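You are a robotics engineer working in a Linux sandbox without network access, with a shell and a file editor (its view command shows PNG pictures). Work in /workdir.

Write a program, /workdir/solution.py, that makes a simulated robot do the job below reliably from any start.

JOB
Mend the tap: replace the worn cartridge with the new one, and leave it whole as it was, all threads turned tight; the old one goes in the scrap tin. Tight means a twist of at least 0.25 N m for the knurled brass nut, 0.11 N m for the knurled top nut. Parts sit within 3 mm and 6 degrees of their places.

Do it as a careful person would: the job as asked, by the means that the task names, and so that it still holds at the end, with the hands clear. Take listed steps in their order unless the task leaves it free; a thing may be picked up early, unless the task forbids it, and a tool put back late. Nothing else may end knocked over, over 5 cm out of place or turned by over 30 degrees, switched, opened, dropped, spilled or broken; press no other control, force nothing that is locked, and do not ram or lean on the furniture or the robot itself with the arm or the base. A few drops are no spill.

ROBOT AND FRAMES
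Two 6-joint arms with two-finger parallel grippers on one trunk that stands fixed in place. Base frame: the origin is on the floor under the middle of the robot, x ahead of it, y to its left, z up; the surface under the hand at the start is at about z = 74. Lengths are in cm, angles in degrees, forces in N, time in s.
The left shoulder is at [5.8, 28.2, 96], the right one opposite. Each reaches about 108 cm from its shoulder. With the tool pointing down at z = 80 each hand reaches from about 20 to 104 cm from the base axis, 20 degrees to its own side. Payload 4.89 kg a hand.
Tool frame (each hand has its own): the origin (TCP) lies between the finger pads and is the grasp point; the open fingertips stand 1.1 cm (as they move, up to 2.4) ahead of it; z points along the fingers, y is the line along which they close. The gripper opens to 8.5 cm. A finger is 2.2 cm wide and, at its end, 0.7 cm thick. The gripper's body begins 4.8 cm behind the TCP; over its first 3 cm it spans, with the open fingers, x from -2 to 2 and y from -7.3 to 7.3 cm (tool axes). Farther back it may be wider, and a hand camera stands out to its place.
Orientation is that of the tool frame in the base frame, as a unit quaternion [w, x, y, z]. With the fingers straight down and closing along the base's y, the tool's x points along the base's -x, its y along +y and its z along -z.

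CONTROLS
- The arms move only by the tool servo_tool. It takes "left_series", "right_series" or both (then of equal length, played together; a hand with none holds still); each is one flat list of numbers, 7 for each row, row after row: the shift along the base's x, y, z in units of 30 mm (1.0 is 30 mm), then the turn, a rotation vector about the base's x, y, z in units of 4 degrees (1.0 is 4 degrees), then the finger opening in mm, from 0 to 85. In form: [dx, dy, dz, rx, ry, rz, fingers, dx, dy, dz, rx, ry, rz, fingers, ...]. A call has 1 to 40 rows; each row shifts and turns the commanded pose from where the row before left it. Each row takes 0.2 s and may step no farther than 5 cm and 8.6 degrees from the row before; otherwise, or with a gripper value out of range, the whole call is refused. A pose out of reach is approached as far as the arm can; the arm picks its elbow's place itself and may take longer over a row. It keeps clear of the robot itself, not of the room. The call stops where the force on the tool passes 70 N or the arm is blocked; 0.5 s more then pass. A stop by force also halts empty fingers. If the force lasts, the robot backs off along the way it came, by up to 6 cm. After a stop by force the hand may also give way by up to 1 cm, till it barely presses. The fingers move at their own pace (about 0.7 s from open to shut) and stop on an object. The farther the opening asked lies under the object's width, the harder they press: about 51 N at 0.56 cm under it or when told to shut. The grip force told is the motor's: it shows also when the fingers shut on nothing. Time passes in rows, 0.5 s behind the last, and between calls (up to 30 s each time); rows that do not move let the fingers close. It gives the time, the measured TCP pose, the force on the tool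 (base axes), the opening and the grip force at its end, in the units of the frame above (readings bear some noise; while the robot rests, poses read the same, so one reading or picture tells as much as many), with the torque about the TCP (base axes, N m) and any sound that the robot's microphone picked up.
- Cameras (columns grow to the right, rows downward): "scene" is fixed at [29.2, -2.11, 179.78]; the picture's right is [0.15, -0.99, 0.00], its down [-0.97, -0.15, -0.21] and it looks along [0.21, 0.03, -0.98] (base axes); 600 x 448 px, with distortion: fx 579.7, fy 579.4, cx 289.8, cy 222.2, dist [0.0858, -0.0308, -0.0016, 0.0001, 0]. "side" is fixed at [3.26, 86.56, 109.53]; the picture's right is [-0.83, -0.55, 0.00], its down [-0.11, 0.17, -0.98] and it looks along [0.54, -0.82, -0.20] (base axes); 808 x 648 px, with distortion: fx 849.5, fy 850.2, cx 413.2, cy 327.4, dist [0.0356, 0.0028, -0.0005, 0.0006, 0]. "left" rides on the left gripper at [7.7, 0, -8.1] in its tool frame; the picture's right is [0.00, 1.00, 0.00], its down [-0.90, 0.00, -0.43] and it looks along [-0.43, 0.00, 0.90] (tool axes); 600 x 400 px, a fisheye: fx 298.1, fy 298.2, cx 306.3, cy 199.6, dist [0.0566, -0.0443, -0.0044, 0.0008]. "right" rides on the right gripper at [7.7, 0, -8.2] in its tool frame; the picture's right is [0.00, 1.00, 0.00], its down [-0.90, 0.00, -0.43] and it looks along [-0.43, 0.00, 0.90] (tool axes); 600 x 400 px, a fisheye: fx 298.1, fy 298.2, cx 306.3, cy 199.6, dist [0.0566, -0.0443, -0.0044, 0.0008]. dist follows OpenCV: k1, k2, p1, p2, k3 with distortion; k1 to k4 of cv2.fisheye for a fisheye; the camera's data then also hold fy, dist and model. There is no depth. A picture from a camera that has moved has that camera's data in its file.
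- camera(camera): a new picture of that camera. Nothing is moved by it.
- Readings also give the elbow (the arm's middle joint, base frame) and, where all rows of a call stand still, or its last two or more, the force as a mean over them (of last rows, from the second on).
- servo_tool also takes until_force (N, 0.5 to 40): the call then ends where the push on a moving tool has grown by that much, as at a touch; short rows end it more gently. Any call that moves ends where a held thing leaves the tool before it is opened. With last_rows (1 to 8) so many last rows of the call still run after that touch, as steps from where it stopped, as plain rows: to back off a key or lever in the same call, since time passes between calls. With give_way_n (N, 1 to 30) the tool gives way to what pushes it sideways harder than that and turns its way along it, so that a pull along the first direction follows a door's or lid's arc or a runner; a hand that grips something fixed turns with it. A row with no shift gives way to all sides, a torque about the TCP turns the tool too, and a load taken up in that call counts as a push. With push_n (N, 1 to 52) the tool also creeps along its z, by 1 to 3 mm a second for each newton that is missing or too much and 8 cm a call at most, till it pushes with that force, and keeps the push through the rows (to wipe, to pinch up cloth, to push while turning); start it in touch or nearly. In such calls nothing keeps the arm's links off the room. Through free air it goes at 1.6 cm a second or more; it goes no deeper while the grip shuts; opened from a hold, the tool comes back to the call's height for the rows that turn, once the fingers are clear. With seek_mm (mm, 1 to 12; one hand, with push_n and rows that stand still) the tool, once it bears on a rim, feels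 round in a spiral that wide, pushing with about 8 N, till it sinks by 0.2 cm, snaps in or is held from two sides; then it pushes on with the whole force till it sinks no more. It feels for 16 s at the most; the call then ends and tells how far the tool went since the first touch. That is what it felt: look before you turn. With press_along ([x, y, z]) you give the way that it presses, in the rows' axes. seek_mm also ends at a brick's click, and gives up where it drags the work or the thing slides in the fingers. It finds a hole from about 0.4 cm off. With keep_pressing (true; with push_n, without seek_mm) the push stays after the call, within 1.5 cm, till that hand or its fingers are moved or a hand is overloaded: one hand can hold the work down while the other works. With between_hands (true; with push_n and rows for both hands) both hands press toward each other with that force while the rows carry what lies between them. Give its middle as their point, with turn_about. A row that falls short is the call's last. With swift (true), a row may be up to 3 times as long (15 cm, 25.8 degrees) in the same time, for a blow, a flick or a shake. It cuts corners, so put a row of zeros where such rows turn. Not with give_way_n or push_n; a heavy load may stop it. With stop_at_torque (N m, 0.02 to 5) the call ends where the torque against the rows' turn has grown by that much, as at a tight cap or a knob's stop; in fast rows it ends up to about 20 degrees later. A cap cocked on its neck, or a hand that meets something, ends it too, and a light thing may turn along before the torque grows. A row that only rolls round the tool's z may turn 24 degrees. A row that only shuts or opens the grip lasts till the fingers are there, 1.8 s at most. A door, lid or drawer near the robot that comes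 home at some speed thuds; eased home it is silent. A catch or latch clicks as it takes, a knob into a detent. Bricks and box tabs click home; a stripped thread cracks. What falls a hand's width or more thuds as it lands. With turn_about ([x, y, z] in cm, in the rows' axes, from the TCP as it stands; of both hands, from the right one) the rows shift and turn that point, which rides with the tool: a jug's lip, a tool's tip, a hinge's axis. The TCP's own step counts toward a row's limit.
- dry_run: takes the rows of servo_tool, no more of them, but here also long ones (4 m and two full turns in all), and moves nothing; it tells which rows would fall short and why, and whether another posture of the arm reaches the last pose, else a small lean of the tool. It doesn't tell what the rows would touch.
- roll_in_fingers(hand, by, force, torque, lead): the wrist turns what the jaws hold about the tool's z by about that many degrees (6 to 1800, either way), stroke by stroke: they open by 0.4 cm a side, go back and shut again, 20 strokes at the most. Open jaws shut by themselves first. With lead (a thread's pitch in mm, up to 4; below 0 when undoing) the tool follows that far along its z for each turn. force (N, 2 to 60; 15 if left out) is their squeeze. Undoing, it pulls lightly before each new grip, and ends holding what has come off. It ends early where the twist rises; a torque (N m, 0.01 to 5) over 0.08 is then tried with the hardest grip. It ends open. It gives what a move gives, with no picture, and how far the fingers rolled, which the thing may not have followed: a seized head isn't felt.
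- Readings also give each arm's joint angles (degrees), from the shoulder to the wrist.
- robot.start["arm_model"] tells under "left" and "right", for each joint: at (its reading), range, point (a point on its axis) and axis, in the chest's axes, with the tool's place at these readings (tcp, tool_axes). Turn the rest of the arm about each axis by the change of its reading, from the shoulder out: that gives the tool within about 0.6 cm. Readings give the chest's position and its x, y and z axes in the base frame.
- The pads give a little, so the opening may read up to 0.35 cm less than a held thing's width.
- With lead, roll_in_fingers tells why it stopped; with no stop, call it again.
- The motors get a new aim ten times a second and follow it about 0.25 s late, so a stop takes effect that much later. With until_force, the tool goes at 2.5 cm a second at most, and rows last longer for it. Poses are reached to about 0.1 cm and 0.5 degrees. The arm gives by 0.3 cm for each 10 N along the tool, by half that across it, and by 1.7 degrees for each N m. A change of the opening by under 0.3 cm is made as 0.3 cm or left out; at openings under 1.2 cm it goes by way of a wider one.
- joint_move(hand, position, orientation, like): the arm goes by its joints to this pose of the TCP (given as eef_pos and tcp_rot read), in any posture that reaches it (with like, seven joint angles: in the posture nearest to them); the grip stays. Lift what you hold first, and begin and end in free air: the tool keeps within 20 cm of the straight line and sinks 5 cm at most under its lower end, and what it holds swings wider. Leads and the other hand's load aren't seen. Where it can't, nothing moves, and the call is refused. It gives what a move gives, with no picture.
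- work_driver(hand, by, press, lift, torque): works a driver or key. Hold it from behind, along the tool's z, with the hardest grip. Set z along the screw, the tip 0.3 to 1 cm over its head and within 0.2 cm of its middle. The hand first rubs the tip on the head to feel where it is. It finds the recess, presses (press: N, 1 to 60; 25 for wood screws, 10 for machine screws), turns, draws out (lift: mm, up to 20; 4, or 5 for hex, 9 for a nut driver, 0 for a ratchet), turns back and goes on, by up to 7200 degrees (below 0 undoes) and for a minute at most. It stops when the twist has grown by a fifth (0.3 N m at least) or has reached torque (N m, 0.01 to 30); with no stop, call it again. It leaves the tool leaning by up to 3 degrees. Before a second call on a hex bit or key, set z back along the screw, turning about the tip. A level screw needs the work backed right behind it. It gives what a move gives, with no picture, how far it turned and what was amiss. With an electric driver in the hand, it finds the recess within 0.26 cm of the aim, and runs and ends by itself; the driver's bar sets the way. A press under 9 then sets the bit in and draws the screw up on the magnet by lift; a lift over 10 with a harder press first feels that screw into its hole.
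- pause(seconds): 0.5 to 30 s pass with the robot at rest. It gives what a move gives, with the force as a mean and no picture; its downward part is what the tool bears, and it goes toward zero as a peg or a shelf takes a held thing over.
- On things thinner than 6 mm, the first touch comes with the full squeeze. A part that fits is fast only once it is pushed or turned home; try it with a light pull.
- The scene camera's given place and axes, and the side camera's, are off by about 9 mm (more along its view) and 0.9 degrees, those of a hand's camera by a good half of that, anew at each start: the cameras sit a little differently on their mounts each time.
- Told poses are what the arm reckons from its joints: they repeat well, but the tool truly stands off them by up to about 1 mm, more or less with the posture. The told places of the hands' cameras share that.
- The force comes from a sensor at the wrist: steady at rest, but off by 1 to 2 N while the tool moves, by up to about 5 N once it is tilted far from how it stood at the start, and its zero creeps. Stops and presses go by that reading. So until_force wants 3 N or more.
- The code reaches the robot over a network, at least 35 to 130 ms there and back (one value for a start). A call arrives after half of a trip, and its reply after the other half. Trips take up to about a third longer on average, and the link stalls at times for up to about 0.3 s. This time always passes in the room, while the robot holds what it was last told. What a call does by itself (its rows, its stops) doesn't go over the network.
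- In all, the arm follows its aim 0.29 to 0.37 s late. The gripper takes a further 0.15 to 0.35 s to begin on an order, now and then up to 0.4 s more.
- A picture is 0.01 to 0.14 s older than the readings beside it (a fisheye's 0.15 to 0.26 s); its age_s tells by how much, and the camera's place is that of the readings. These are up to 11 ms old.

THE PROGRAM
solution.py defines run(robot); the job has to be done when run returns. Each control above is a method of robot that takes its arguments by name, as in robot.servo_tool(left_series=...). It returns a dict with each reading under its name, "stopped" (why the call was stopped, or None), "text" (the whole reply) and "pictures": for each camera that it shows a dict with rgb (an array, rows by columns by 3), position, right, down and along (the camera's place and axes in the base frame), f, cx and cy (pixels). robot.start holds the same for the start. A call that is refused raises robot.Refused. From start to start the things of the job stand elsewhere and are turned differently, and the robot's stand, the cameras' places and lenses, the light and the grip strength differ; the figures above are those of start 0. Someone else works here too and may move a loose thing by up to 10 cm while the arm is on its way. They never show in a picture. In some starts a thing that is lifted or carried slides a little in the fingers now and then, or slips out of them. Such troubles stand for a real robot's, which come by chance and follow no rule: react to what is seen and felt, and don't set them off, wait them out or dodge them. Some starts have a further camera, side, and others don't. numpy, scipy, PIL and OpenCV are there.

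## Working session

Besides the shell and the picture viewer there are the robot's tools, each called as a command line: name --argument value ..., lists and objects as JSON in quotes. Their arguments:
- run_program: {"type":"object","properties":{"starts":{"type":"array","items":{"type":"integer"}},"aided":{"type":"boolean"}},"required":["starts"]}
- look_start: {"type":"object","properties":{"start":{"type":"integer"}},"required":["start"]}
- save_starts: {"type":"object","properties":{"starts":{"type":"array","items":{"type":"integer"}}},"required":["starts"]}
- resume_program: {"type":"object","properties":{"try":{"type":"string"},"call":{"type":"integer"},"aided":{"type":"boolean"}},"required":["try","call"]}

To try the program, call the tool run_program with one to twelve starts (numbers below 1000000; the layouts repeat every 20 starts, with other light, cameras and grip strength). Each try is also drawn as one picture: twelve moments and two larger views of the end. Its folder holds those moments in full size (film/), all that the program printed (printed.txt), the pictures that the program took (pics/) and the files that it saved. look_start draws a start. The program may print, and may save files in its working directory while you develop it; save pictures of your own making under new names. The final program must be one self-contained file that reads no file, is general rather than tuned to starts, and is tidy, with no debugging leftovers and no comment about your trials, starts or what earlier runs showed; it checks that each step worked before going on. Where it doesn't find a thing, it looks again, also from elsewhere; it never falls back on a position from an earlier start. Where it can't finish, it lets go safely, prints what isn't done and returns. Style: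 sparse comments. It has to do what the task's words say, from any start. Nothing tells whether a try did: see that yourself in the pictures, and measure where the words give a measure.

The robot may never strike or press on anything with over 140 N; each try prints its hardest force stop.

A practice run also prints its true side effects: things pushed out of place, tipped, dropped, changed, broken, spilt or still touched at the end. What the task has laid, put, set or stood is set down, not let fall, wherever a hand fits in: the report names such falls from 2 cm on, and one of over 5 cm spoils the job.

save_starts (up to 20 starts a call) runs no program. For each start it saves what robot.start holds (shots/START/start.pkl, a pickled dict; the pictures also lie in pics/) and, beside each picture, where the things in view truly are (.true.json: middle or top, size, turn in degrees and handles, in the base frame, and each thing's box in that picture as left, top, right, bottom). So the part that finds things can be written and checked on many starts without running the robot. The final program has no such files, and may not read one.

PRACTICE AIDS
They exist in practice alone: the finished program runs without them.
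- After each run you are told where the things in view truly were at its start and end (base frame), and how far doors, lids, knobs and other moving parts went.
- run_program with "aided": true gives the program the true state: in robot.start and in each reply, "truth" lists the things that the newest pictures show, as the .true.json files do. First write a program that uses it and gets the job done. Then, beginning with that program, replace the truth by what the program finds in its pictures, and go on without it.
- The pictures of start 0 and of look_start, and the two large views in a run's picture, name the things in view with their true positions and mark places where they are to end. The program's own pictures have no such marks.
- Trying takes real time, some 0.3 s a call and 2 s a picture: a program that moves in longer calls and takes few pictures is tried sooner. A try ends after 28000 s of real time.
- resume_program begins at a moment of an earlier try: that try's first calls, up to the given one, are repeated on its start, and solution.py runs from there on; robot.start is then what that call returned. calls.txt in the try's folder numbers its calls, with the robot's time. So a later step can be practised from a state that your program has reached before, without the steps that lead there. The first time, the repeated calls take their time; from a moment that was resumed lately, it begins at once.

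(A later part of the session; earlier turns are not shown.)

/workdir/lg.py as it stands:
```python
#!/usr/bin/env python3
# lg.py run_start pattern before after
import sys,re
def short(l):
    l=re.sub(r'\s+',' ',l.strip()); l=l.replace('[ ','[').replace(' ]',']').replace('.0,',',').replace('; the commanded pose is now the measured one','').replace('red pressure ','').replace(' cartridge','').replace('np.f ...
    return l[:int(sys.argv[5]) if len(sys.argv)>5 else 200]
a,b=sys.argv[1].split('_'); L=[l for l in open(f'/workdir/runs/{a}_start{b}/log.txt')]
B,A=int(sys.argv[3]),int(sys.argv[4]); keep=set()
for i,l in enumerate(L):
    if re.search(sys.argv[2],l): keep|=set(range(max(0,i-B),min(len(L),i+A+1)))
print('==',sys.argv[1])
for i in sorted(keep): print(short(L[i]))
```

run_program --starts '[111,117,120,121,122,124,126,129,132,133,134,135]' --aided true

```text
start 111: the program ran to its end; ended at 981 s after 532 calls; force stops 0; side effects: none; picture: runs/025_start111/film.png
truly, at the start (base frame, cm): new cartridge middle [74.5, 7.3, 78.6], turned 160.0 degrees; chrome handle middle [79.8, 3.0, 86.0], turned -90.0 degrees; chrome dome middle [83.0, 3.0, 83.3], turned -90.0 degrees; knurled top nut middle [83.0, 3.0, 87.7], turned -90.0 degrees; scrap tin top [77.0, -14.5, 74.4], turned -90.0 degrees; leaflet middle [87.3, 33.8, 88.3], turned -101.0 degrees; scrap tin middle [77.0, -14.5, 75.4], turned -90.0 degrees; teal mailer left front ear middle [72.1, -35.5, 74.1], turned to -0.0 degrees (shut 90.0, open 0.0)
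truly, at the end (base frame, cm): new cartridge middle [82.8, 2.9, 83.1], turned -90.0 degrees; chrome handle middle [79.8, 3.0, 86.0], turned -90.0 degrees; chrome dome middle [83.0, 3.0, 83.3], turned -90.0 degrees; knurled top nut middle [83.0, 3.0, 87.7], turned 52.0 degrees; worn cartridge middle [76.0, -13.7, 79.0], turned -75.0 degrees; scrap tin top [77.0, -14.5, 74.4], turned -90.0 degrees; scrap tin middle [77.0, -14.5, 75.4], turned -90.0 degrees; teal mailer left inner wall middle [80.6, -28.2, 74.1], turned to 0.0 degrees (shut 90.0, open 0.0); teal mailer left wall top middle [80.6, -31.4, 74.1], turned to 0.0 degrees (shut 90.0, open 0.0); teal mailer left front ear middle [72.1, -35.5, 74.1], turned to -0.0 degrees (shut 90.0, open 0.0); teal mailer left outer wall middle [80.6, -34.7, 74.1], turned to -0.0 degrees (shut 90.0, open 0.0)
truly, parts that move: teal mailer left front ear turns from 90 (shut) to 0 (open) degrees: -0 at the start, -0 to -0 on the way, -0 at the end; teal mailer left inner wall turns from 90 (shut) to 0 (open) degrees: 0 at the start, 0 to 0 on the way, 0 at the end; teal mailer left wall top turns from 90 (shut) to 0 (open) degrees: 0 at the start, 0 to 0 on the way, 0 at the end; teal mailer left outer wall turns from 90 (shut) to 0 (open) degrees: -0 at the start, -0 to -0 on the way, -0 at the end; teal mailer left back ear turns from 90 (shut) to 0 (open) degrees: 0 at the start, 0 to 0 on the way, 0 at the end; teal mailer left lid wing turns from 90 (shut) to 0 (open) degrees: 0 at the start, 0 to 0 on the way, 0 at the end; teal mailer front wall turns from 90 (shut) to 0 (open) degrees: 0 at the start, 0 to 0 on the way, 0 at the end; teal mailer back wall turns from 90 (shut) to 0 (open) degrees: -0 at the start,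 -0 to -0 on the way, -0 at the end
trying again: it slipped out of the fingers
The tap is mended.

start 117: the program ran to its end; ended at 1108 s after 609 calls; force stops 0; side effects: none; picture: runs/025_start117/film.png
truly, at the start (base frame, cm): new cartridge middle [60.6, -3.7, 78.6], turned -132.0 degrees; chrome handle middle [69.8, 3.0, 86.0], turned -90.0 degrees; chrome dome middle [73.0, 3.0, 83.3], turned -90.0 degrees; knurled top nut middle [73.0, 3.0, 87.7], turned -90.0 degrees; scrap tin top [67.0, -14.5, 74.4], turned -90.0 degrees; leaflet middle [74.4, 31.5, 88.3], turned -98.0 degrees; wall lamp plug middle [89.8, 36.2, 112.2], turned -90.0 degrees; scrap tin middle [67.0, -14.5, 75.4], turned -90.0 degrees; wall lamp cord middle [89.5, 29.5, 134.3]; teal mailer left front ear middle [62.1, -35.5, 74.1], turned to -0.0 degrees (shut 90.0, open 0.0); teal mailer left inner wall middle [70.6, -28.2, 74.1], turned to 0.0 degrees (shut 90.0, open 0.0); teal mailer left wall top middle [70.6, -31.4, 74.1], turned to 0.0 degrees (shut 90.0, open 0.0); teal mailer left outer wall middle [70.6, -34.7, 74.1], turned to -0.0 degrees (shut 90.0, open 0.0)
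truly, at the end (base frame, cm): new cartridge middle [72.9, 3.0, 83.1], turned -90.0 degrees; chrome handle middle [69.8, 3.0, 86.0], turned -90.0 degrees; chrome dome middle [73.0, 3.0, 83.3], turned -90.0 degrees; knurled top nut middle [73.0, 3.0, 87.7], turned 41.0 degrees; worn cartridge middle [66.9, -14.6, 79.0], turned -73.0 degrees; scrap tin top [67.0, -14.5, 74.4], turned -90.0 degrees; scrap tin middle [67.0, -14.5, 75.4], turned -90.0 degrees; teal mailer left inner wall middle [70.6, -28.2, 74.1], turned to 0.0 degrees (shut 90.0, open 0.0); teal mailer left wall top middle [70.6, -31.4, 74.1], turned to 0.0 degrees (shut 90.0, open 0.0); teal mailer left outer wall middle [70.6, -34.7, 74.1], turned to -0.0 degrees (shut 90.0, open 0.0); teal mailer left front ear middle [62.1, -35.5, 74.1], turned to -0.0 degrees (shut 90.0, open 0.0); teal mailer left back ear middle [79.1, -35.5, 74.1], turned to 0.0 degrees (shut 90.0, open 0.0)
truly, parts that move: teal mailer left front ear turns from 90 (shut) to 0 (open) degrees: -0 at the start, -0 to -0 on the way, -0 at the end; teal mailer left inner wall turns from 90 (shut) to 0 (open) degrees: 0 at the start, 0 to 0 on the way, 0 at the end; teal mailer left wall top turns from 90 (shut) to 0 (open) degrees: 0 at the start, 0 to 0 on the way, 0 at the end; teal mailer left outer wall turns from 90 (shut) to 0 (open) degrees: -0 at the start, -0 to -0 on the way, -0 at the end; teal mailer left back ear turns from 90 (shut) to 0 (open) degrees: 0 at the start, 0 to 0 on the way, 0 at the end; teal mailer left lid wing turns from 90 (shut) to 0 (open) degrees: 0 at the start, 0 to 0 on the way, 0 at the end; teal mailer back wall turns from 90 (shut) to 0 (open) degrees: -0 at the start, -0 to -0 on the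 way, -0 at the end; teal mailer lid turns from 90 (shut) to 0 (open) degrees: -0 at the start, -0 to -0 on the way, -0 at the end
trying again: it slipped out of the fingers
trying again: there is no free way for the hand
The tap is mended.

start 120: the program ran to its end; ended at 975 s after 569 calls; force stops 0; side effects: none; picture: runs/025_start120/film.png
truly, at the start (base frame, cm): new cartridge middle [46.3, 0.2, 78.6], turned 37.0 degrees; chrome handle middle [54.8, 3.0, 86.0], turned -90.0 degrees; chrome dome middle [58.0, 3.0, 83.3], turned -90.0 degrees; knurled top nut middle [58.0, 3.0, 87.7], turned -90.0 degrees; scrap tin top [52.0, -14.5, 74.4], turned -90.0 degrees; wall lamp plug middle [74.8, 36.2, 112.2], turned -90.0 degrees; scrap tin middle [52.0, -14.5, 75.4], turned -90.0 degrees; teal mailer left inner wall middle [55.6, -28.2, 74.1], turned to 0.0 degrees (shut 90.0, open 0.0); teal mailer left wall top middle [55.6, -31.4, 74.1], turned to 0.0 degrees (shut 90.0, open 0.0); teal mailer left outer wall middle [55.6, -34.7, 74.1], turned to -0.0 degrees (shut 90.0, open 0.0); wall lamp cord middle [74.5, 29.5, 134.3]; leaflet middle [63.9, 31.2, 88.3], turned -100.0 degrees; teal mailer left front ear middle [47.1, -35.5, 74.1], turned to -0.0 degrees (shut 90.0, open 0.0); teal mailer left back ear middle [64.1, -35.5, 74.1], turned to 0.0 degrees (shut 90.0, open 0.0); teal mailer left lid wing middle [72.7, -36.6, 74.1], turned to 0.0 degrees (shut 90.0, open 0.0); teal mailer middle [55.6, -47.0, 74.1], turned -90.0 degrees
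truly, at the end (base frame, cm): new cartridge middle [57.9, 3.0, 83.1], turned -89.0 degrees; chrome handle middle [54.8, 2.9, 86.0], turned -89.0 degrees; chrome dome middle [58.0, 3.0, 83.3], turned 135.0 degrees; knurled top nut middle [58.0, 3.0, 87.7], turned 10.0 degrees; worn cartridge middle [51.9, -14.6, 79.0], turned -75.0 degrees; scrap tin top [52.0, -14.5, 74.4], turned -90.0 degrees; scrap tin middle [52.0, -14.5, 75.4], turned -90.0 degrees; teal mailer left inner wall middle [55.6, -28.2, 74.1], turned to 0.0 degrees (shut 90.0, open 0.0); teal mailer left wall top middle [55.6, -31.4, 74.1], turned to 0.0 degrees (shut 90.0, open 0.0); teal mailer left outer wall middle [55.6, -34.7, 74.1], turned to -0.0 degrees (shut 90.0, open 0.0); teal mailer left front ear middle [47.1, -35.5, 74.1], turned to -0.0 degrees (shut 90.0, open 0.0); wall lamp plug middle [74.8, 36.2, 112.2], turned -90.0 degrees; teal mailer left back ear middle [64.1, -35.5, 74.1], turned to 0.0 degrees (shut 90.0, open 0.0)
truly, parts that move: teal mailer left inner wall turns from 90 (shut) to 0 (open) degrees: 0 at the start, 0 to 0 on the way, 0 at the end; teal mailer left wall top turns from 90 (shut) to 0 (open) degrees: 0 at the start, 0 to 0 on the way, 0 at the end; teal mailer left outer wall turns from 90 (shut) to 0 (open) degrees: -0 at the start, -0 to -0 on the way, -0 at the end; teal mailer left front ear turns from 90 (shut) to 0 (open) degrees: -0 at the start, -0 to -0 on the way, -0 at the end; teal mailer left back ear turns from 90 (shut) to 0 (open) degrees: 0 at the start, 0 to 0 on the way, 0 at the end; teal mailer left lid wing turns from 90 (shut) to 0 (open) degrees: 0 at the start, 0 to 0 on the way, 0 at the end; teal mailer lid turns from 90 (shut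) to 0 (open) degrees: -0 at the start, -0 to -0 on the way, -0 at the end; teal mailer back wall turns from 90 (shut) to 0 (open) degrees: -0 at the start, -0 to -0 on the way, -0 at the end
trying again: the fingers met something on the way to a part
The tap is mended.

start 121: the program ran to its end; ended at 924 s after 547 calls; force stops 0; side effects: none; picture: runs/025_start121/film.png
truly, at the start (base frame, cm): new cartridge middle [93.8, -7.2, 78.6], turned 68.0 degrees; chrome handle middle [79.7, -7.0, 86.0], turned -90.0 degrees; chrome dome middle [83.0, -7.0, 83.3], turned -90.0 degrees; knurled top nut middle [83.0, -7.0, 87.7], turned -90.0 degrees; scrap tin top [77.0, -24.5, 74.4], turned -90.0 degrees; scrap tin middle [77.0, -24.5, 75.4], turned -90.0 degrees; teal mailer left front ear middle [72.1, -45.5, 74.1], turned to -0.0 degrees (shut 90.0, open 0.0); teal mailer left inner wall middle [80.6, -38.2, 74.1], turned to 0.0 degrees (shut 90.0, open 0.0); teal mailer left wall top middle [80.6, -41.4, 74.1], turned to 0.0 degrees (shut 90.0, open 0.0); teal mailer left outer wall middle [80.6, -44.7, 74.1], turned to -0.0 degrees (shut 90.0, open 0.0); teal mailer front wall middle [72.0, -57.0, 74.1], turned to 0.0 degrees (shut 90.0, open 0.0); leaflet middle [88.9, 22.7, 88.3], turned -94.0 degrees
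truly, at the end (base frame, cm): new cartridge middle [82.8, -7.0, 83.1], turned -88.0 degrees; chrome handle middle [79.8, -7.1, 86.0], turned -88.0 degrees; chrome dome middle [83.0, -7.0, 83.3], turned -90.0 degrees; knurled top nut middle [83.0, -7.0, 87.7], turned -7.0 degrees; worn cartridge middle [76.8, -24.6, 79.0], turned -74.0 degrees; scrap tin top [77.0, -24.5, 74.4], turned -90.0 degrees; scrap tin middle [77.0, -24.5, 75.4], turned -90.0 degrees; teal mailer left inner wall middle [80.6, -38.2, 74.1], turned to 0.0 degrees (shut 90.0, open 0.0); teal mailer left wall top middle [80.6, -41.4, 74.1], turned to 0.0 degrees (shut 90.0, open 0.0); teal mailer left outer wall middle [80.6, -44.7, 74.1], turned to -0.0 degrees (shut 90.0, open 0.0); teal mailer left front ear middle [72.1, -45.5, 74.1], turned to -0.0 degrees (shut 90.0, open 0.0); teal mailer left back ear middle [89.1, -45.5, 74.1], turned to 0.0 degrees (shut 90.0, open 0.0)
truly, parts that move: teal mailer left front ear turns from 90 (shut) to 0 (open) degrees: -0 at the start, -0 to -0 on the way, -0 at the end; teal mailer left inner wall turns from 90 (shut) to 0 (open) degrees: 0 at the start, 0 to 0 on the way, 0 at the end; teal mailer left wall top turns from 90 (shut) to 0 (open) degrees: 0 at the start, 0 to 0 on the way, 0 at the end; teal mailer left outer wall turns from 90 (shut) to 0 (open) degrees: -0 at the start, -0 to -0 on the way, -0 at the end; teal mailer front wall turns from 90 (shut) to 0 (open) degrees: 0 at the start, 0 to 0 on the way, 0 at the end; teal mailer left back ear turns from 90 (shut) to 0 (open) degrees: 0 at the start, 0 to 0 on the way, 0 at the end; teal mailer left lid wing turns from 90 (shut) to 0 (open) degrees: 0 at the start, 0 to 0 on the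 way, 0 at the end; teal mailer back wall turns from 90 (shut) to 0 (open) degrees: -0 at the start, -0 to -0 on the way, -0 at the end
trying again: it slipped out of the fingers
The tap is mended.

start 122: the program ran to its end; ended at 962 s after 552 calls; force stops 0; side effects: none; picture: runs/025_start122/film.png
truly, at the start (base frame, cm): new cartridge middle [93.5, 3.4, 78.6], turned 89.0 degrees; chrome handle middle [79.8, 8.0, 86.0], turned -90.0 degrees; chrome dome middle [83.0, 8.0, 83.3], turned -90.0 degrees; knurled top nut middle [83.0, 8.0, 87.7], turned -90.0 degrees; scrap tin top [77.0, -9.5, 74.4], turned -90.0 degrees; teal mailer left front ear middle [72.1, -30.5, 74.1], turned to -0.0 degrees (shut 90.0, open 0.0)
truly, at the end (base frame, cm): new cartridge middle [82.9, 8.0, 83.1], turned -90.0 degrees; chrome handle middle [79.8, 8.0, 86.0], turned -90.0 degrees; chrome dome middle [83.0, 8.0, 83.3], turned -91.0 degrees; knurled top nut middle [83.0, 8.0, 87.7], turned -94.0 degrees; worn cartridge middle [76.9, -9.5, 79.0], turned -76.0 degrees; scrap tin top [77.0, -9.5, 74.4], turned -90.0 degrees; scrap tin middle [77.0, -9.5, 75.4], turned -90.0 degrees; teal mailer left inner wall middle [80.6, -23.2, 74.1], turned to 0.0 degrees (shut 90.0, open 0.0); teal mailer left wall top middle [80.6, -26.4, 74.1], turned to 0.0 degrees (shut 90.0, open 0.0); teal mailer left front ear middle [72.1, -30.5, 74.1], turned to -0.0 degrees (shut 90.0, open 0.0); teal mailer left outer wall middle [80.6, -29.7, 74.1], turned to -0.0 degrees (shut 90.0, open 0.0)
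truly, parts that move: teal mailer left front ear turns from 90 (shut) to 0 (open) degrees: -0 at the start, -0 to -0 on the way, -0 at the end; teal mailer left inner wall turns from 90 (shut) to 0 (open) degrees: 0 at the start, 0 to 0 on the way, 0 at the end; teal mailer left wall top turns from 90 (shut) to 0 (open) degrees: 0 at the start, 0 to 0 on the way, 0 at the end; teal mailer left outer wall turns from 90 (shut) to 0 (open) degrees: -0 at the start, -0 to -0 on the way, -0 at the end; teal mailer left back ear turns from 90 (shut) to 0 (open) degrees: 0 at the start, 0 to 0 on the way, 0 at the end; teal mailer left lid wing turns from 90 (shut) to 0 (open) degrees: 0 at the start, 0 to 0 on the way, 0 at the end; teal mailer front wall turns from 90 (shut) to 0 (open) degrees: 0 at the start, 0 to 0 on the way, 0 at the end
The tap is mended.

start 124: the program ran to its end; ended at 991 s after 577 calls; force stops 0; side effects: none; picture: runs/025_start124/film.png
truly, at the start (base frame, cm): new cartridge middle [48.4, 8.3, 78.6], turned -164.0 degrees; chrome handle middle [54.7, -7.0, 86.0], turned -90.0 degrees; chrome dome middle [58.0, -7.0, 83.3], turned -90.0 degrees; knurled top nut middle [58.0, -7.0, 87.7], turned -90.0 degrees; scrap tin top [46.9, -9.4, 74.4], turned 97.0 degrees; wall lamp plug middle [74.8, 26.2, 112.2], turned -90.0 degrees; leaflet middle [63.7, 23.7, 88.3], turned -102.0 degrees; wall lamp cord middle [74.5, 19.5, 134.3]; teal mailer left back ear middle [64.1, -45.5, 74.1], turned to 0.0 degrees (shut 90.0, open 0.0); teal mailer left inner wall middle [55.6, -38.2, 74.1], turned to 0.0 degrees (shut 90.0, open 0.0); teal mailer left wall top middle [55.6, -41.4, 74.1], turned to 0.0 degrees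 (shut 90.0, open 0.0); teal mailer left lid wing middle [72.7, -46.6, 74.1], turned to 0.0 degrees (shut 90.0, open 0.0); teal mailer left outer wall middle [55.6, -44.7, 74.1], turned to -0.0 degrees (shut 90.0, open 0.0); teal mailer back wall middle [64.2, -57.0, 74.1], turned to -0.0 degrees (shut 90.0, open 0.0); teal mailer left front ear middle [47.1, -45.5, 74.1], turned to -0.0 degrees (shut 90.0, open 0.0); teal mailer lid middle [72.6, -57.0, 74.1], turned to -0.0 degrees (shut 90.0, open 0.0)
truly, at the end (base frame, cm): new cartridge middle [57.9, -7.0, 83.1], turned -90.0 degrees; chrome handle middle [54.9, -7.0, 86.0], turned -90.0 degrees; chrome dome middle [58.0, -7.0, 83.3], turned -91.0 degrees; knurled top nut middle [58.0, -7.0, 87.7], turned -112.0 degrees; worn cartridge middle [46.2, -11.5, 79.0], turned -44.0 degrees; scrap tin top [46.9, -9.4, 74.4], turned 97.0 degrees; scrap tin middle [46.9, -9.4, 75.4], turned 97.0 degrees; teal mailer left inner wall middle [55.6, -38.2, 74.1], turned to 0.0 degrees (shut 90.0, open 0.0); teal mailer left wall top middle [55.6, -41.4, 74.1], turned to 0.0 degrees (shut 90.0, open 0.0); teal mailer left outer wall middle [55.6, -44.7, 74.1], turned to -0.0 degrees (shut 90.0, open 0.0); teal mailer left front ear middle [47.1, -45.5, 74.1], turned to -0.0 degrees (shut 90.0, open 0.0); teal mailer left back ear middle [64.1, -45.5, 74.1], turned to 0.0 degrees (shut 90.0, open 0.0)
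truly, parts that move: teal mailer left back ear turns from 90 (shut) to 0 (open) degrees: 0 at the start, 0 to 0 on the way, 0 at the end; teal mailer left inner wall turns from 90 (shut) to 0 (open) degrees: 0 at the start, 0 to 0 on the way, 0 at the end; teal mailer left wall top turns from 90 (shut) to 0 (open) degrees: 0 at the start, 0 to 0 on the way, 0 at the end; teal mailer left lid wing turns from 90 (shut) to 0 (open) degrees: 0 at the start, 0 to 0 on the way, 0 at the end; teal mailer left outer wall turns from 90 (shut) to 0 (open) degrees: -0 at the start, -0 to -0 on the way, -0 at the end; teal mailer back wall turns from 90 (shut) to 0 (open) degrees: -0 at the start, -0 to -0 on the way, -0 at the end; teal mailer left front ear turns from 90 (shut) to 0 (open) degrees: -0 at the start, -0 to -0 on the way, -0 at the end; teal mailer lid turns from 90 (shut) to 0 (open) degrees: -0 at the start, -0 to -0 on the way, -0 at the end
trying again: the brass nut is not in the fingers as it should be
The tap is mended.

start 126: the program ran to its end; ended at 879 s after 528 calls; force stops 0; side effects: none; picture: runs/025_start126/film.png
truly, at the start (base frame, cm): new cartridge middle [72.0, 13.4, 78.6], turned -87.0 degrees; chrome handle middle [79.7, -2.0, 86.0], turned -90.0 degrees; chrome dome middle [83.0, -2.0, 83.3], turned -90.0 degrees; knurled top nut middle [83.0, -2.0, 87.7], turned -90.0 degrees; scrap tin top [77.0, -19.5, 74.4], turned -90.0 degrees; teal mailer left front ear middle [72.1, -40.5, 74.1], turned to -0.0 degrees (shut 90.0, open 0.0); teal mailer left inner wall middle [80.6, -33.2, 74.1], turned to 0.0 degrees (shut 90.0, open 0.0); teal mailer left wall top middle [80.6, -36.4, 74.1], turned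 to 0.0 degrees (shut 90.0, open 0.0); leaflet middle [88.4, 28.8, 88.3], turned -86.0 degrees; teal mailer left outer wall middle [80.6, -39.7, 74.1], turned to -0.0 degrees (shut 90.0, open 0.0); scrap tin middle [77.0, -19.5, 75.4], turned -90.0 degrees; wall lamp plug middle [99.8, 31.2, 112.2], turned -90.0 degrees; teal mailer front wall middle [72.0, -52.0, 74.1], turned to 0.0 degrees (shut 90.0, open 0.0); teal mailer left back ear middle [89.1, -40.5, 74.1], turned to 0.0 degrees (shut 90.0, open 0.0); teal mailer middle [80.6, -52.0, 74.1], turned -90.0 degrees; teal mailer back wall middle [89.2, -52.0, 74.1], turned to -0.0 degrees (shut 90.0, open 0.0)
truly, at the end (base frame, cm): new cartridge middle [82.8, -2.0, 83.1], turned -90.0 degrees; chrome handle middle [79.8, -1.9, 86.0], turned -90.0 degrees; chrome dome middle [83.0, -2.0, 83.3], turned -90.0 degrees; knurled top nut middle [83.0, -2.0, 87.7], turned -4.0 degrees; worn cartridge middle [76.8, -19.5, 79.0], turned -75.0 degrees; scrap tin top [77.0, -19.5, 74.4], turned -90.0 degrees; scrap tin middle [77.0, -19.5, 75.4], turned -90.0 degrees; teal mailer left inner wall middle [80.6, -33.2, 74.1], turned to 0.0 degrees (shut 90.0, open 0.0); teal mailer left wall top middle [80.6, -36.4, 74.1], turned to 0.0 degrees (shut 90.0, open 0.0); teal mailer left outer wall middle [80.6, -39.7, 74.1], turned to -0.0 degrees (shut 90.0, open 0.0); teal mailer left front ear middle [72.1, -40.5, 74.1], turned to -0.0 degrees (shut 90.0, open 0.0); teal mailer left back ear middle [89.1, -40.5, 74.1], turned to 0.0 degrees (shut 90.0, open 0.0)
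truly, parts that move: teal mailer left front ear turns from 90 (shut) to 0 (open) degrees: -0 at the start, -0 to -0 on the way, -0 at the end; teal mailer left inner wall turns from 90 (shut) to 0 (open) degrees: 0 at the start, 0 to 0 on the way, 0 at the end; teal mailer left wall top turns from 90 (shut) to 0 (open) degrees: 0 at the start, 0 to 0 on the way, 0 at the end; teal mailer left outer wall turns from 90 (shut) to 0 (open) degrees: -0 at the start, -0 to -0 on the way, -0 at the end; teal mailer front wall turns from 90 (shut) to 0 (open) degrees: 0 at the start, 0 to 0 on the way, 0 at the end; teal mailer left back ear turns from 90 (shut) to 0 (open) degrees: 0 at the start, 0 to 0 on the way, 0 at the end; teal mailer back wall turns from 90 (shut) to 0 (open) degrees: -0 at the start, -0 to -0 on the way, -0 at the end; teal mailer left lid wing turns from 90 (shut) to 0 (open) degrees: 0 at the start, 0 to 0 on the way, 0 at the end
The tap is mended.

start 129: the program ran to its end; ended at 895 s after 540 calls; force stops 0; side effects: none; picture: runs/025_start129/film.png
truly, at the start (base frame, cm): new cartridge middle [76.1, 15.1, 78.6], turned 72.0 degrees; chrome handle middle [79.8, 8.0, 86.0], turned -90.0 degrees; chrome dome middle [83.0, 8.0, 83.3], turned -90.0 degrees; knurled top nut middle [83.0, 8.0, 87.7], turned -90.0 degrees; scrap tin top [77.0, -9.5, 74.4], turned -90.0 degrees; leaflet middle [90.5, 39.0, 88.3], turned -92.0 degrees; wall lamp plug middle [99.8, 41.2, 112.2], turned -90.0 degrees; teal mailer left front ear middle [72.1, -30.5, 74.1], turned to -0.0 degrees (shut 90.0, open 0.0)
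truly, at the end (base frame, cm): new cartridge middle [82.9, 7.9, 83.1], turned -90.0 degrees; chrome handle middle [79.8, 8.0, 86.0], turned -90.0 degrees; chrome dome middle [83.0, 8.0, 83.3], turned -90.0 degrees; knurled top nut middle [83.0, 8.0, 87.7], turned -64.0 degrees; worn cartridge middle [77.0, -9.5, 79.0], turned -75.0 degrees; scrap tin top [77.0, -9.5, 74.4], turned -90.0 degrees; scrap tin middle [77.0, -9.5, 75.4], turned -90.0 degrees; teal mailer left inner wall middle [80.6, -23.2, 74.1], turned to 0.0 degrees (shut 90.0, open 0.0); teal mailer left wall top middle [80.6, -26.4, 74.1], turned to 0.0 degrees (shut 90.0, open 0.0); teal mailer left outer wall middle [80.6, -29.7, 74.1], turned to -0.0 degrees (shut 90.0, open 0.0); teal mailer left front ear middle [72.1, -30.5, 74.1], turned to -0.0 degrees (shut 90.0, open 0.0); teal mailer left back ear middle [89.1, -30.5, 74.1], turned to 0.0 degrees (shut 90.0, open 0.0)
truly, parts that move: teal mailer left front ear turns from 90 (shut) to 0 (open) degrees: -0 at the start, -0 to -0 on the way, -0 at the end; teal mailer left inner wall turns from 90 (shut) to 0 (open) degrees: 0 at the start, 0 to 0 on the way, 0 at the end; teal mailer left wall top turns from 90 (shut) to 0 (open) degrees: 0 at the start, 0 to 0 on the way, 0 at the end; teal mailer left outer wall turns from 90 (shut) to 0 (open) degrees: -0 at the start, -0 to -0 on the way, -0 at the end; teal mailer left back ear turns from 90 (shut) to 0 (open) degrees: 0 at the start, 0 to 0 on the way, 0 at the end; teal mailer left lid wing turns from 90 (shut) to 0 (open) degrees: 0 at the start, 0 to 0 on the way, 0 at the end; teal mailer front wall turns from 90 (shut) to 0 (open) degrees: 0 at the start, 0 to 0 on the way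, 0 at the end; teal mailer back wall turns from 90 (shut) to 0 (open) degrees: -0 at the start, -0 to -0 on the way, -0 at the end
trying again: it slipped out of the fingers
The tap is mended.

start 132: the program ran to its end; ended at 834 s after 520 calls; force stops 0; side effects: none; picture: runs/025_start132/film.png
truly, at the start (base frame, cm): new cartridge middle [78.7, 29.1, 78.6], turned -145.0 degrees; chrome handle middle [79.8, 3.0, 86.0], turned -90.0 degrees; chrome dome middle [83.0, 3.0, 83.3], turned -90.0 degrees; knurled top nut middle [83.0, 3.0, 87.7], turned -90.0 degrees; scrap tin top [71.5, 5.0, 74.4], turned 90.0 degrees; teal mailer left front ear middle [72.1, -35.5, 74.1], turned to -0.0 degrees (shut 90.0, open 0.0); scrap tin middle [71.5, 5.0, 75.4], turned 90.0 degrees; teal mailer left inner wall middle [80.6, -28.2, 74.1], turned to 0.0 degrees (shut 90.0, open 0.0); teal mailer left wall top middle [80.6, -31.4, 74.1], turned to 0.0 degrees (shut 90.0, open 0.0)
truly, at the end (base frame, cm): new cartridge middle [82.9, 3.0, 83.1], turned -89.0 degrees; chrome handle middle [79.8, 2.9, 86.0], turned -90.0 degrees; chrome dome middle [83.0, 3.0, 83.3], turned -90.0 degrees; knurled top nut middle [83.0, 3.0, 87.7], turned -5.0 degrees; worn cartridge middle [69.6, 7.0, 79.0], turned -135.0 degrees; scrap tin top [71.5, 5.0, 74.4], turned 90.0 degrees; scrap tin middle [71.5, 5.0, 75.4], turned 90.0 degrees; teal mailer left inner wall middle [80.6, -28.2, 74.1], turned to 0.0 degrees (shut 90.0, open 0.0); teal mailer left wall top middle [80.6, -31.4, 74.1], turned to 0.0 degrees (shut 90.0, open 0.0); teal mailer left front ear middle [72.1, -35.5, 74.1], turned to -0.0 degrees (shut 90.0, open 0.0); teal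 mailer left outer wall middle [80.6, -34.7, 74.1], turned to -0.0 degrees (shut 90.0, open 0.0)
truly, parts that move: teal mailer left front ear turns from 90 (shut) to 0 (open) degrees: -0 at the start, -0 to -0 on the way, -0 at the end; teal mailer left inner wall turns from 90 (shut) to 0 (open) degrees: 0 at the start, 0 to 0 on the way, 0 at the end; teal mailer left wall top turns from 90 (shut) to 0 (open) degrees: 0 at the start, 0 to 0 on the way, 0 at the end; teal mailer left outer wall turns from 90 (shut) to 0 (open) degrees: -0 at the start, -0 to -0 on the way, -0 at the end; teal mailer left back ear turns from 90 (shut) to 0 (open) degrees: 0 at the start, 0 to 0 on the way, 0 at the end; teal mailer left lid wing turns from 90 (shut) to 0 (open) degrees: 0 at the start, 0 to 0 on the way, 0 at the end; teal mailer front wall turns from 90 (shut) to 0 (open) degrees: 0 at the start, 0 to 0 on the way, 0 at the end; teal mailer back wall turns from 90 (shut) to 0 (open) degrees: -0 at the start, -0 to -0 on the way, -0 at the end
The tap is mended.

start 133: the program ran to its end; ended at 837 s after 519 calls; force stops 0; side effects: none; picture: runs/025_start133/film.png
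truly, at the start (base frame, cm): new cartridge middle [87.7, 15.3, 78.6], turned -57.0 degrees; chrome handle middle [74.8, 13.0, 86.0], turned -90.0 degrees; chrome dome middle [78.0, 13.0, 83.3], turned -90.0 degrees; knurled top nut middle [78.0, 13.0, 87.7], turned -90.0 degrees; scrap tin top [72.0, -4.5, 74.4], turned -90.0 degrees; teal mailer left front ear middle [67.1, -25.5, 74.1], turned to -0.0 degrees (shut 90.0, open 0.0); leaflet middle [82.6, 43.6, 88.3], turned -83.0 degrees; scrap tin middle [72.0, -4.5, 75.4], turned -90.0 degrees; teal mailer left inner wall middle [75.6, -18.2, 74.1], turned to 0.0 degrees (shut 90.0, open 0.0); teal mailer left wall top middle [75.6, -21.4, 74.1], turned to 0.0 degrees (shut 90.0, open 0.0); teal mailer left outer wall middle [75.6, -24.7, 74.1], turned to -0.0 degrees (shut 90.0, open 0.0); teal mailer front wall middle [67.0, -37.0, 74.1], turned to 0.0 degrees (shut 90.0, open 0.0); teal mailer middle [75.6, -37.0, 74.1], turned -90.0 degrees; teal mailer left back ear middle [84.1, -25.5, 74.1], turned to 0.0 degrees (shut 90.0, open 0.0)
truly, at the end (base frame, cm): new cartridge middle [77.8, 13.0, 83.1], turned -90.0 degrees; chrome handle middle [74.8, 13.0, 86.0], turned -91.0 degrees; chrome dome middle [78.0, 13.0, 83.3], turned -90.0 degrees; knurled top nut middle [78.0, 13.0, 87.7], turned -67.0 degrees; worn cartridge middle [71.8, -4.4, 79.0], turned -75.0 degrees; scrap tin top [72.0, -4.5, 74.4], turned -90.0 degrees; scrap tin middle [72.0, -4.5, 75.4], turned -90.0 degrees; teal mailer left inner wall middle [75.6, -18.2, 74.1], turned to 0.0 degrees (shut 90.0, open 0.0); teal mailer left wall top middle [75.6, -21.4, 74.1], turned to 0.0 degrees (shut 90.0, open 0.0); teal mailer left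 outer wall middle [75.6, -24.7, 74.1], turned to -0.0 degrees (shut 90.0, open 0.0); teal mailer left front ear middle [67.1, -25.5, 74.1], turned to -0.0 degrees (shut 90.0, open 0.0); teal mailer left back ear middle [84.1, -25.5, 74.1], turned to 0.0 degrees (shut 90.0, open 0.0)
truly, parts that move: teal mailer left front ear turns from 90 (shut) to 0 (open) degrees: -0 at the start, -0 to -0 on the way, -0 at the end; teal mailer left inner wall turns from 90 (shut) to 0 (open) degrees: 0 at the start, 0 to 0 on the way, 0 at the end; teal mailer left wall top turns from 90 (shut) to 0 (open) degrees: 0 at the start, 0 to 0 on the way, 0 at the end; teal mailer left outer wall turns from 90 (shut) to 0 (open) degrees: -0 at the start, -0 to -0 on the way, -0 at the end; teal mailer front wall turns from 90 (shut) to 0 (open) degrees: 0 at the start, 0 to 0 on the way, 0 at the end; teal mailer left back ear turns from 90 (shut) to 0 (open) degrees: 0 at the start, 0 to 0 on the way, 0 at the end; teal mailer left lid wing turns from 90 (shut) to 0 (open) degrees: 0 at the start, 0 to 0 on the way, 0 at the end; teal mailer back wall turns from 90 (shut) to 0 (open) degrees: -0 at the start, -0 to -0 on the way, -0 at the end
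The tap is mended.

start 134: the program ran to its end; ended at 905 s after 516 calls; force stops 0; side effects: none; picture: runs/025_start134/film.png
truly, at the start (base frame, cm): new cartridge middle [62.9, 13.6, 78.6], turned -162.0 degrees; chrome handle middle [69.7, -2.0, 86.0], turned -90.0 degrees; chrome dome middle [73.0, -2.0, 83.3], turned -90.0 degrees; knurled top nut middle [73.0, -2.0, 87.7], turned -90.0 degrees; scrap tin top [67.0, -19.5, 74.4], turned -90.0 degrees; wall lamp plug middle [89.8, 31.2, 112.2], turned -90.0 degrees; leaflet middle [81.6, 29.5, 88.3], turned -93.0 degrees; teal mailer left front ear middle [62.1, -40.5, 74.1], turned to -0.0 degrees (shut 90.0, open 0.0); scrap tin middle [67.0, -19.5, 75.4], turned -90.0 degrees; teal mailer left inner wall middle [70.6, -33.2, 74.1], turned to 0.0 degrees (shut 90.0, open 0.0); teal mailer left wall top middle [70.6, -36.4, 74.1], turned to 0.0 degrees (shut 90.0, open 0.0); teal mailer left outer wall middle [70.6, -39.7, 74.1], turned to -0.0 degrees (shut 90.0, open 0.0); wall lamp cord middle [89.5, 24.5, 134.3]; teal mailer front wall middle [62.0, -52.0, 74.1], turned to 0.0 degrees (shut 90.0, open 0.0); teal mailer left back ear middle [79.1, -40.5, 74.1], turned to 0.0 degrees (shut 90.0, open 0.0); teal mailer middle [70.6, -52.0, 74.1], turned -90.0 degrees
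truly, at the end (base frame, cm): new cartridge middle [72.9, -2.0, 83.1], turned -90.0 degrees; chrome handle middle [69.8, -2.0, 86.0], turned -90.0 degrees; chrome dome middle [73.0, -2.0, 83.3], turned -90.0 degrees; knurled top nut middle [73.0, -2.0, 87.7], turned -110.0 degrees; worn cartridge middle [66.9, -19.6, 79.0], turned -75.0 degrees; scrap tin top [67.0, -19.5, 74.4], turned -90.0 degrees; scrap tin middle [67.0, -19.5, 75.4], turned -90.0 degrees; teal mailer left inner wall middle [70.6, -33.2, 74.1], turned to 0.0 degrees (shut 90.0, open 0.0); teal mailer left wall top middle [70.6, -36.4, 74.1], turned to 0.0 degrees (shut 90.0, open 0.0); teal mailer left outer wall middle [70.6, -39.7, 74.1], turned to -0.0 degrees (shut 90.0, open 0.0); teal mailer left front ear middle [62.1, -40.5, 74.1], turned to -0.0 degrees (shut 90.0, open 0.0); teal mailer left back ear middle [79.1, -40.5, 74.1], turned to 0.0 degrees (shut 90.0, open 0.0)
truly, parts that move: teal mailer left front ear turns from 90 (shut) to 0 (open) degrees: -0 at the start, -0 to -0 on the way, -0 at the end; teal mailer left inner wall turns from 90 (shut) to 0 (open) degrees: 0 at the start, 0 to 0 on the way, 0 at the end; teal mailer left wall top turns from 90 (shut) to 0 (open) degrees: 0 at the start, 0 to 0 on the way, 0 at the end; teal mailer left outer wall turns from 90 (shut) to 0 (open) degrees: -0 at the start, -0 to -0 on the way, -0 at the end; teal mailer front wall turns from 90 (shut) to 0 (open) degrees: 0 at the start, 0 to 0 on the way, 0 at the end; teal mailer left back ear turns from 90 (shut) to 0 (open) degrees: 0 at the start, 0 to 0 on the way, 0 at the end; teal mailer left lid wing turns from 90 (shut) to 0 (open) degrees: 0 at the start, 0 to 0 on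 the way, 0 at the end; teal mailer lid turns from 90 (shut) to 0 (open) degrees: -0 at the start, -0 to -0 on the way, -0 at the end
The tap is mended.

start 135: the program ran to its end; ended at 925 s after 542 calls; force stops 0; side effects: none; picture: runs/025_start135/film.png
truly, at the start (base frame, cm): new cartridge middle [91.5, -4.3, 78.6], turned -104.0 degrees; chrome handle middle [74.8, 8.0, 86.0], turned -90.0 degrees; chrome dome middle [78.0, 8.0, 83.3], turned -90.0 degrees; knurled top nut middle [78.0, 8.0, 87.7], turned -90.0 degrees; scrap tin top [72.0, -9.5, 74.4], turned -90.0 degrees; leaflet middle [86.1, 38.4, 88.3], turned -91.0 degrees; scrap tin middle [72.0, -9.5, 75.4], turned -90.0 degrees; wall lamp plug middle [94.8, 41.2, 112.2], turned -90.0 degrees; teal mailer left front ear middle [67.1, -30.5, 74.1], turned to -0.0 degrees (shut 90.0, open 0.0); teal mailer left inner wall middle [75.6, -23.2, 74.1], turned to 0.0 degrees (shut 90.0, open 0.0); teal mailer left wall top middle [75.6, -26.4, 74.1], turned to 0.0 degrees (shut 90.0, open 0.0); teal mailer left outer wall middle [75.6, -29.7, 74.1], turned to -0.0 degrees (shut 90.0, open 0.0)
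truly, at the end (base frame, cm): new cartridge middle [77.9, 7.9, 83.1], turned -91.0 degrees; chrome handle middle [74.8, 8.0, 86.0], turned -91.0 degrees; chrome dome middle [78.0, 8.0, 83.3], turned -90.0 degrees; knurled top nut middle [78.0, 8.0, 87.7], turned 54.0 degrees; worn cartridge middle [71.8, -9.5, 79.0], turned -75.0 degrees; scrap tin top [72.0, -9.5, 74.4], turned -90.0 degrees; scrap tin middle [72.0, -9.5, 75.4], turned -90.0 degrees; teal mailer left inner wall middle [75.6, -23.2, 74.1], turned to 0.0 degrees (shut 90.0, open 0.0); teal mailer left wall top middle [75.6, -26.4, 74.1], turned to 0.0 degrees (shut 90.0, open 0.0); teal mailer left outer wall middle [75.6, -29.7, 74.1], turned to -0.0 degrees (shut 90.0, open 0.0); teal mailer left front ear middle [67.1, -30.5, 74.1], turned to -0.0 degrees (shut 90.0, open 0.0); teal mailer left back ear middle [84.1, -30.5, 74.1], turned to 0.0 degrees (shut 90.0, open 0.0)
truly, parts that move: teal mailer left front ear turns from 90 (shut) to 0 (open) degrees: -0 at the start, -0 to -0 on the way, -0 at the end; teal mailer left inner wall turns from 90 (shut) to 0 (open) degrees: 0 at the start, 0 to 0 on the way, 0 at the end; teal mailer left wall top turns from 90 (shut) to 0 (open) degrees: 0 at the start, 0 to 0 on the way, 0 at the end; teal mailer left outer wall turns from 90 (shut) to 0 (open) degrees: -0 at the start, -0 to -0 on the way, -0 at the end; teal mailer left back ear turns from 90 (shut) to 0 (open) degrees: 0 at the start, 0 to 0 on the way, 0 at the end; teal mailer left lid wing turns from 90 (shut) to 0 (open) degrees: 0 at the start, 0 to 0 on the way, 0 at the end; teal mailer back wall turns from 90 (shut) to 0 (open) degrees: -0 at the start, -0 to -0 on the way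, -0 at the end; teal mailer lid turns from 90 (shut) to 0 (open) degrees: -0 at the start, -0 to -0 on the way, -0 at the end
The tap is mended.
```

```bash
cd /workdir; for s in 117 120; do python lg.py 025_$s 'SETBACK' 3 45 210 | grep -v 'still\|find_\|_overview\|close_looks\|twist\|suspect' | head -24; done
```

```text
== 025_117
[155.5] pic 018_gripped_top [73.04 2.95 90.16 135.23 -0.15] handle(69.7, 3, 86, -90, 0) top nut(73, 3, 88.4, 28, 0)
[157.7] pulled top nut [-0.1 -0.1 -0.4] 2.50
[162.7] !! stopped in row 15 (right hand): the held thing left the tool ['heard: thud'] [81.11 -1.96 85.85 31.94 -0.22] 1.79 [-0.8 -0.1 0.4]
[162.7] SETBACK it slipped out of the fingers
[188.9] inspect top nut [80.62 -2.43 74.] (([80.95, -3.07, 75.25]), ([-0.31, 0.95, 0.04]), (-14.507012084317285)) 0.49
[188.9] STEP take off the handle
[210.7] pic 029_gripped_handle [73.09 2.93 87.53 14.95 -0.1] handle(69.7, 3, 86, -90, 1)
[212.9] pulled handle [-0.9 0.6 -0.9] 3.97
[217.8] pic 030_carried_handle [80.01 -8.74 79.92 0. -0.23] handle(76.8, -7.9, 78.4, -105, 1)
[221.7] set down handle [79.94 -8.68 76.45 0. 0.] 0.00
[225.2] STEP take off the dome
[245.3] pic 034_gripped_dome [73.07 2.98 84.55 30.13 -0.22] brass nut(73, 3, 83, -90, 0)
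[247.5] !! ['heard: pop'] [73.1 2.97 86.31 30.13 -0.28] 5.44 [-0.6 0.2 0.]
[247.5] pulled dome [-0.6 0.2 0.] 5.44
[253.6] pic 035_carried_dome [88.03 -14.02 80.19 30.13 -0.09] dome(88, -14, 79, -90, 0)
[257.6] set down dome [88.03 -14.04 76.65 30. 0.] 0.05
[260.9] STEP take off the brass nut
[856.6] inspect top nut [77.53 -8.04 74.] (([78.12, -8.55, 75.19]), ([-0.84, 0.54, -0.01]), (67.59206075839808)) 0.42
[856.6] rearrange top nut 90 [77.47 -8.14 76.5 147.37 0.] [(0, 0, 6.5)] [82.03 6.96 76.54 -90. 0.77]
[867.9] pic 103_gripped_top [77.54 -8.13 76.52 147.48 0.06] top nut(77.4, -8.1, 75.2, 47, 87)
[870.1] SETBACK there is no free way for the hand
[879.5] pic 104_carried_top [79.05 -8.05 80.03 180. 0.23] top nut(78.9, -8, 78.7, 79, 87)
[883.6] set down top nut [79. -8.04 76.55 180. 0.] -0.02
== 025_120
[714.6] inspect dome [47.42 10.02 73.95] (([47.31, 9.97, 74.]), ([0.02, 0.01, 1.]), (0.6685855354020579)) 0.63
[714.6] rearrange dome 0 [47.45 9.59 76.73 -75. -15.] [(0, 0, 6.5)] [68.21 5.16 76.73 -120. -15.]
[729.7] SETBACK the fingers met something on the way to a part
[759.3] inspect dome [44.6 8.41 73.95] (([44.58, 8.41, 73.99]), ([0.01, -0. , 1.]), (0.13538556521269135)) 0.67
[764.9] pic 093_take_dome [44.59 8.5 83.06 75.21 0.14]
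[764.9] see dome [44.62 8.42 73.95] 0.14 0.70
[774.4] pic 094_gripped_dome [44.6 8.45 76.64 75.21 0.14]
[784.9] pic 095_slide [57.93 3.06 92.11 -104.95 0.02] dome(58, 3.1, 91, 136, 0)
[784.9] slide dome -0.01 0.46
[790.4] ease dome 0 0 0 0.11
[802.0] !! ['heard: snap'] [57.99 3. 87.12 -105.37 -0.18] 2.93 [-4.8 -4.85 29.34]
[802.0] pushed dome -0.02 [-4.8 -4.85 29.34]
[803.8] !! stopped in row 2 (right hand): the held thing left the tool [] [57.88 3.02 87.36 -104.79 -0.16] 2.75 [0.6 0. -0.7]
[805.1] proud dome 0.02
[805.1] fitted dome 0.02
[806.2] pic 096_after_dome [57.87 2.99 92.1 -104.86 -0.09] dome(58, 3, 83.3, 135, 0)
[806.2] STEP fit the handle
[820.0] pic 100_take_handle [64.86 -8.56 82.97 12.97 -0.23]
[820.0] see handle [64.85 -8.63 73.95] 164.51 0.55
```

```bash
cd /workdir; for s in 111 121 124 129; do python lg.py 025_$s 'SETBACK' 2 32 190 | grep -v 'still\|find_\|close_looks\|twist\|suspect' | grep -v 'overview[^a-z]*$' | head -9; done
```

```text
== 025_111
[469.9] pic 053_gripped_new [74.48 7.17 81.14 84.73 0.07] new(74.5, 7.3, 78.7, 160, 0)
[471.6] !! stopped in row 5 (left hand): the held thing left the tool [] [74.44 7.18 85.49 84.57 0.07] 1.72 [0.7 -0.3 0.4]
[471.6] SETBACK it slipped out of the fingers
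[476.2] pic 054_overview [69.63 18.74 112.02 0.35 4.93] new(75.7, 7.2, 78.6, 173, 0)
[502.7] inspect new [75.69 7. 74.] (([75.71, 6.99, 74.02]), ([-0.01, 0.01, 1.]), (-2.981199714935456)) 0.48
[512.2] pic 061_read_lug_new [82.03 3.25 86.39 -29.66 0.05]
[512.2] lug [75.67 7.07 74.] 0.63 (([75.67, 7.06]), (83.55103220597971))
[517.3] pic 062_take_new [75.6 6.99 87.48 98.6 0.16]
== 025_121
[431.8] pic 054_gripped_new [93.44 -7.5 81.22 -120.08 -15.04] new(93.8, -7.2, 78.7, 68, 0)
[439.6] !! stopped in row 22 (right hand): the held thing left the tool [] [73.75 10.15 84.71 -120.09 -15.14] 1.71 [-0.31 -0.33 -0.21]
[439.6] SETBACK it slipped out of the fingers
[445.1] pic 055_overview [68.8 8.84 112.02 0.01 5.04] new(74.2, 10.6, 78.6, 70, 0)
[473.0] inspect new [73.97 10.65 73.99] (([73.97, 10.65, 74.06]), ([-0., -0., 1.]), (-1.598548952803576)) 0.43
[484.1] pic 062_read_lug_new [77.75 4.37 86.55 -59.9 0.1]
[484.1] lug [73.94 10.67 73.99] 0.58 (([73.95, 10.66]), (-20.227434942131254))
[487.5] pic 063_take_new [74.1 10.78 87.56 9.64 -0.1]
== 025_124
[525.5] pic 066_take_brass [50.43 -21.01 82.91 30.13 0.]
[525.5] see brass nut [50.36 -21.03 73.93] -60.00 0.66
[533.3] SETBACK the brass nut is not in the fingers as it should be
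[540.8] pic 067_overview [44.04 8.57 112.04 0.1 5.04] brass nut(44.1, -27.5, 75, -89, 0)
[565.0] inspect brass nut [44.09 -27.63 73.93] (([44.03, -27.55, 73.99]), ([0. , 0.02, 1.]), (-3.264778173218092)) 0.69
[586.2] inspect brass nut [44.03 -27.53 73.93] (([44.01, -27.56, 73.98]), ([0. , 0.02, 1.]), (0.43079482760949817)) 0.69
[586.2] rearrange brass nut 0 [44.38 -27.32 76.56 -150. 15.] [(0, 0, 6.5)] [50.74 -20.83 76.56 -150. 15.]
[606.6] pic 078_gripped_brass [44.41 -27.36 76.59 -149.86 15.16] brass nut(44.2, -27.6, 75.1, -89, 0)
== 025_129
[699.2] pic 081_gripped_handle [78.01 24.68 76.43 30.85 0.28]
[702.5] !! stopped in row 4 (left hand): the held thing left the tool [] [79.44 19.72 88.28 26.35 0.08] 3.28 [-0.4 -1.1 -0.1]
[702.5] SETBACK it slipped out of the fingers
[706.5] pic 082_overview [70.47 23.88 112.03 0.01 5.04] handle(76.7, 19.7, 74.9, -54, 0)
[732.6] inspect handle [77.37 20.15 73.93] (([79.43, 21.56, 73.89]), ([-0.02, 0.02, 1.]), (-144.33464911451094)) 0.54
[739.5] pic 089_take_handle [79.5 21.47 82.82 7.57 0.13]
[739.5] see handle [79.37 21.58 73.93] -143.54 0.58
[747.5] pic 090_gripped_handle [79.38 21.55 76.36 8.72 0.13] handle(76.7, 19.6, 74.9, -55, 0)
```

```bash
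cd /workdir; python lg.py 025_120 'dome\(|dome |STEP fit the dome|!!' 0 0 200 | sed -n '4,22p'; python lg.py 025_117 'set down top' 0 30 200 | grep -v 'still\|find_\|close_looks\|twist\|suspect' | grep -v 'overview[^a-z]*$' | tail -n +2 | head -14
```

```text
[224.7] !! ['heard: pop'] [57.92 2.98 86.26 14.82 -0.11] 5.45 [0.1 -0.1 -0.2]
[224.7] pulled dome [0.1 -0.1 -0.2] 5.45
[230.0] pic 029_carried_dome [47.35 10.01 80.13 60. 0.17] dome(47.4, 10, 78.9, -45, 0)
[233.7] set down dome [47.42 10.02 76.6 60. 0.] 0.11
[240.0] pic 030_overview [43.78 18.98 112.05 0.23 5.16] dome(47.4, 10, 75.5, -45, 0)
[244.8] still dome 0.61
[349.5] still dome 0.60
[381.2] still dome 0.57
[414.0] still dome 0.58
[423.3] still dome 0.58
[541.7] still dome 0.57
[576.2] still dome 0.58
[689.3] STEP fit the dome
[698.2] still dome 0.56
[702.9] pic 082_close_looks_dome [47.42 6.95 83.94 -89.85 -20.11]
[707.2] pic 083_close_looks_dome [44.34 10.05 83.94 0.11 19.81]
[711.6] pic 084_close_looks_dome [49. 7.31 83.94 120.09 20.] ring(58, 2.9, 83.3, -91, 0)
[714.6] pic 085_close_looks_dome [44.44 10.81 83.95 164.95 -19.86]
[714.6] inspect dome [47.42 10.02 73.95] (([47.31, 9.97, 74.]), ([0.02, 0.01, 1.]), (0.6685855354020579)) 0.63
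[833.9] set down top nut [77.47 -8. 76.54 150. -1.75] 0.03
[856.6] inspect top nut [77.53 -8.04 74.] (([78.12, -8.55, 75.19]), ([-0.84, 0.54, -0.01]), (67.59206075839808)) 0.42
[856.6] rearrange top nut 90 [77.47 -8.14 76.5 147.37 0.] [(0, 0, 6.5)] [82.03 6.96 76.54 -90. 0.77]
[867.9] pic 103_gripped_top [77.54 -8.13 76.52 147.48 0.06] top nut(77.4, -8.1, 75.2, 47, 87)
[870.1] SETBACK there is no free way for the hand
[879.5] pic 104_carried_top [79.05 -8.05 80.03 180. 0.23] top nut(78.9, -8, 78.7, 79, 87)
[883.6] set down top nut [79. -8.04 76.55 180. 0.] -0.02
[892.8] pic 105_overview [58.55 18.65 111.99 -0.02 5.16] top nut(78.9, -8, 75.2, 80, 87)
[914.2] inspect top nut [79.03 -8.04 74.] (([79.79, -8.15, 75.21]), ([-1. , 0.09, -0.]), (-107.46585845462958)) 0.42
[914.2] rearrange top nut 0 [77.44 -7.93 76.75 -5.31 30.] [(0, 0, 6.5)] [83.53 -3.58 76.35 -90. -60.06]
[932.8] pic 112_gripped_top [77.42 -7.93 76.8 -5.59 30.05] top nut(78.9, -8.1, 75.2, 80, 87)
[940.0] pic 113_carried_top [83.49 -3.57 79.86 -90.07 -60.27] top nut(83.5, -1.9, 78.4, -72, 5)
[944.1] set down top nut [83.53 -3.58 76.35 -90. -60.06] -0.07
[962.4] inspect top nut [83.53 -2.04 74.] (([83.53, -1.92, 73.97]), ([-0.02, -0.03, 1.]), (-0.2509960145427556)) 0.59
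```

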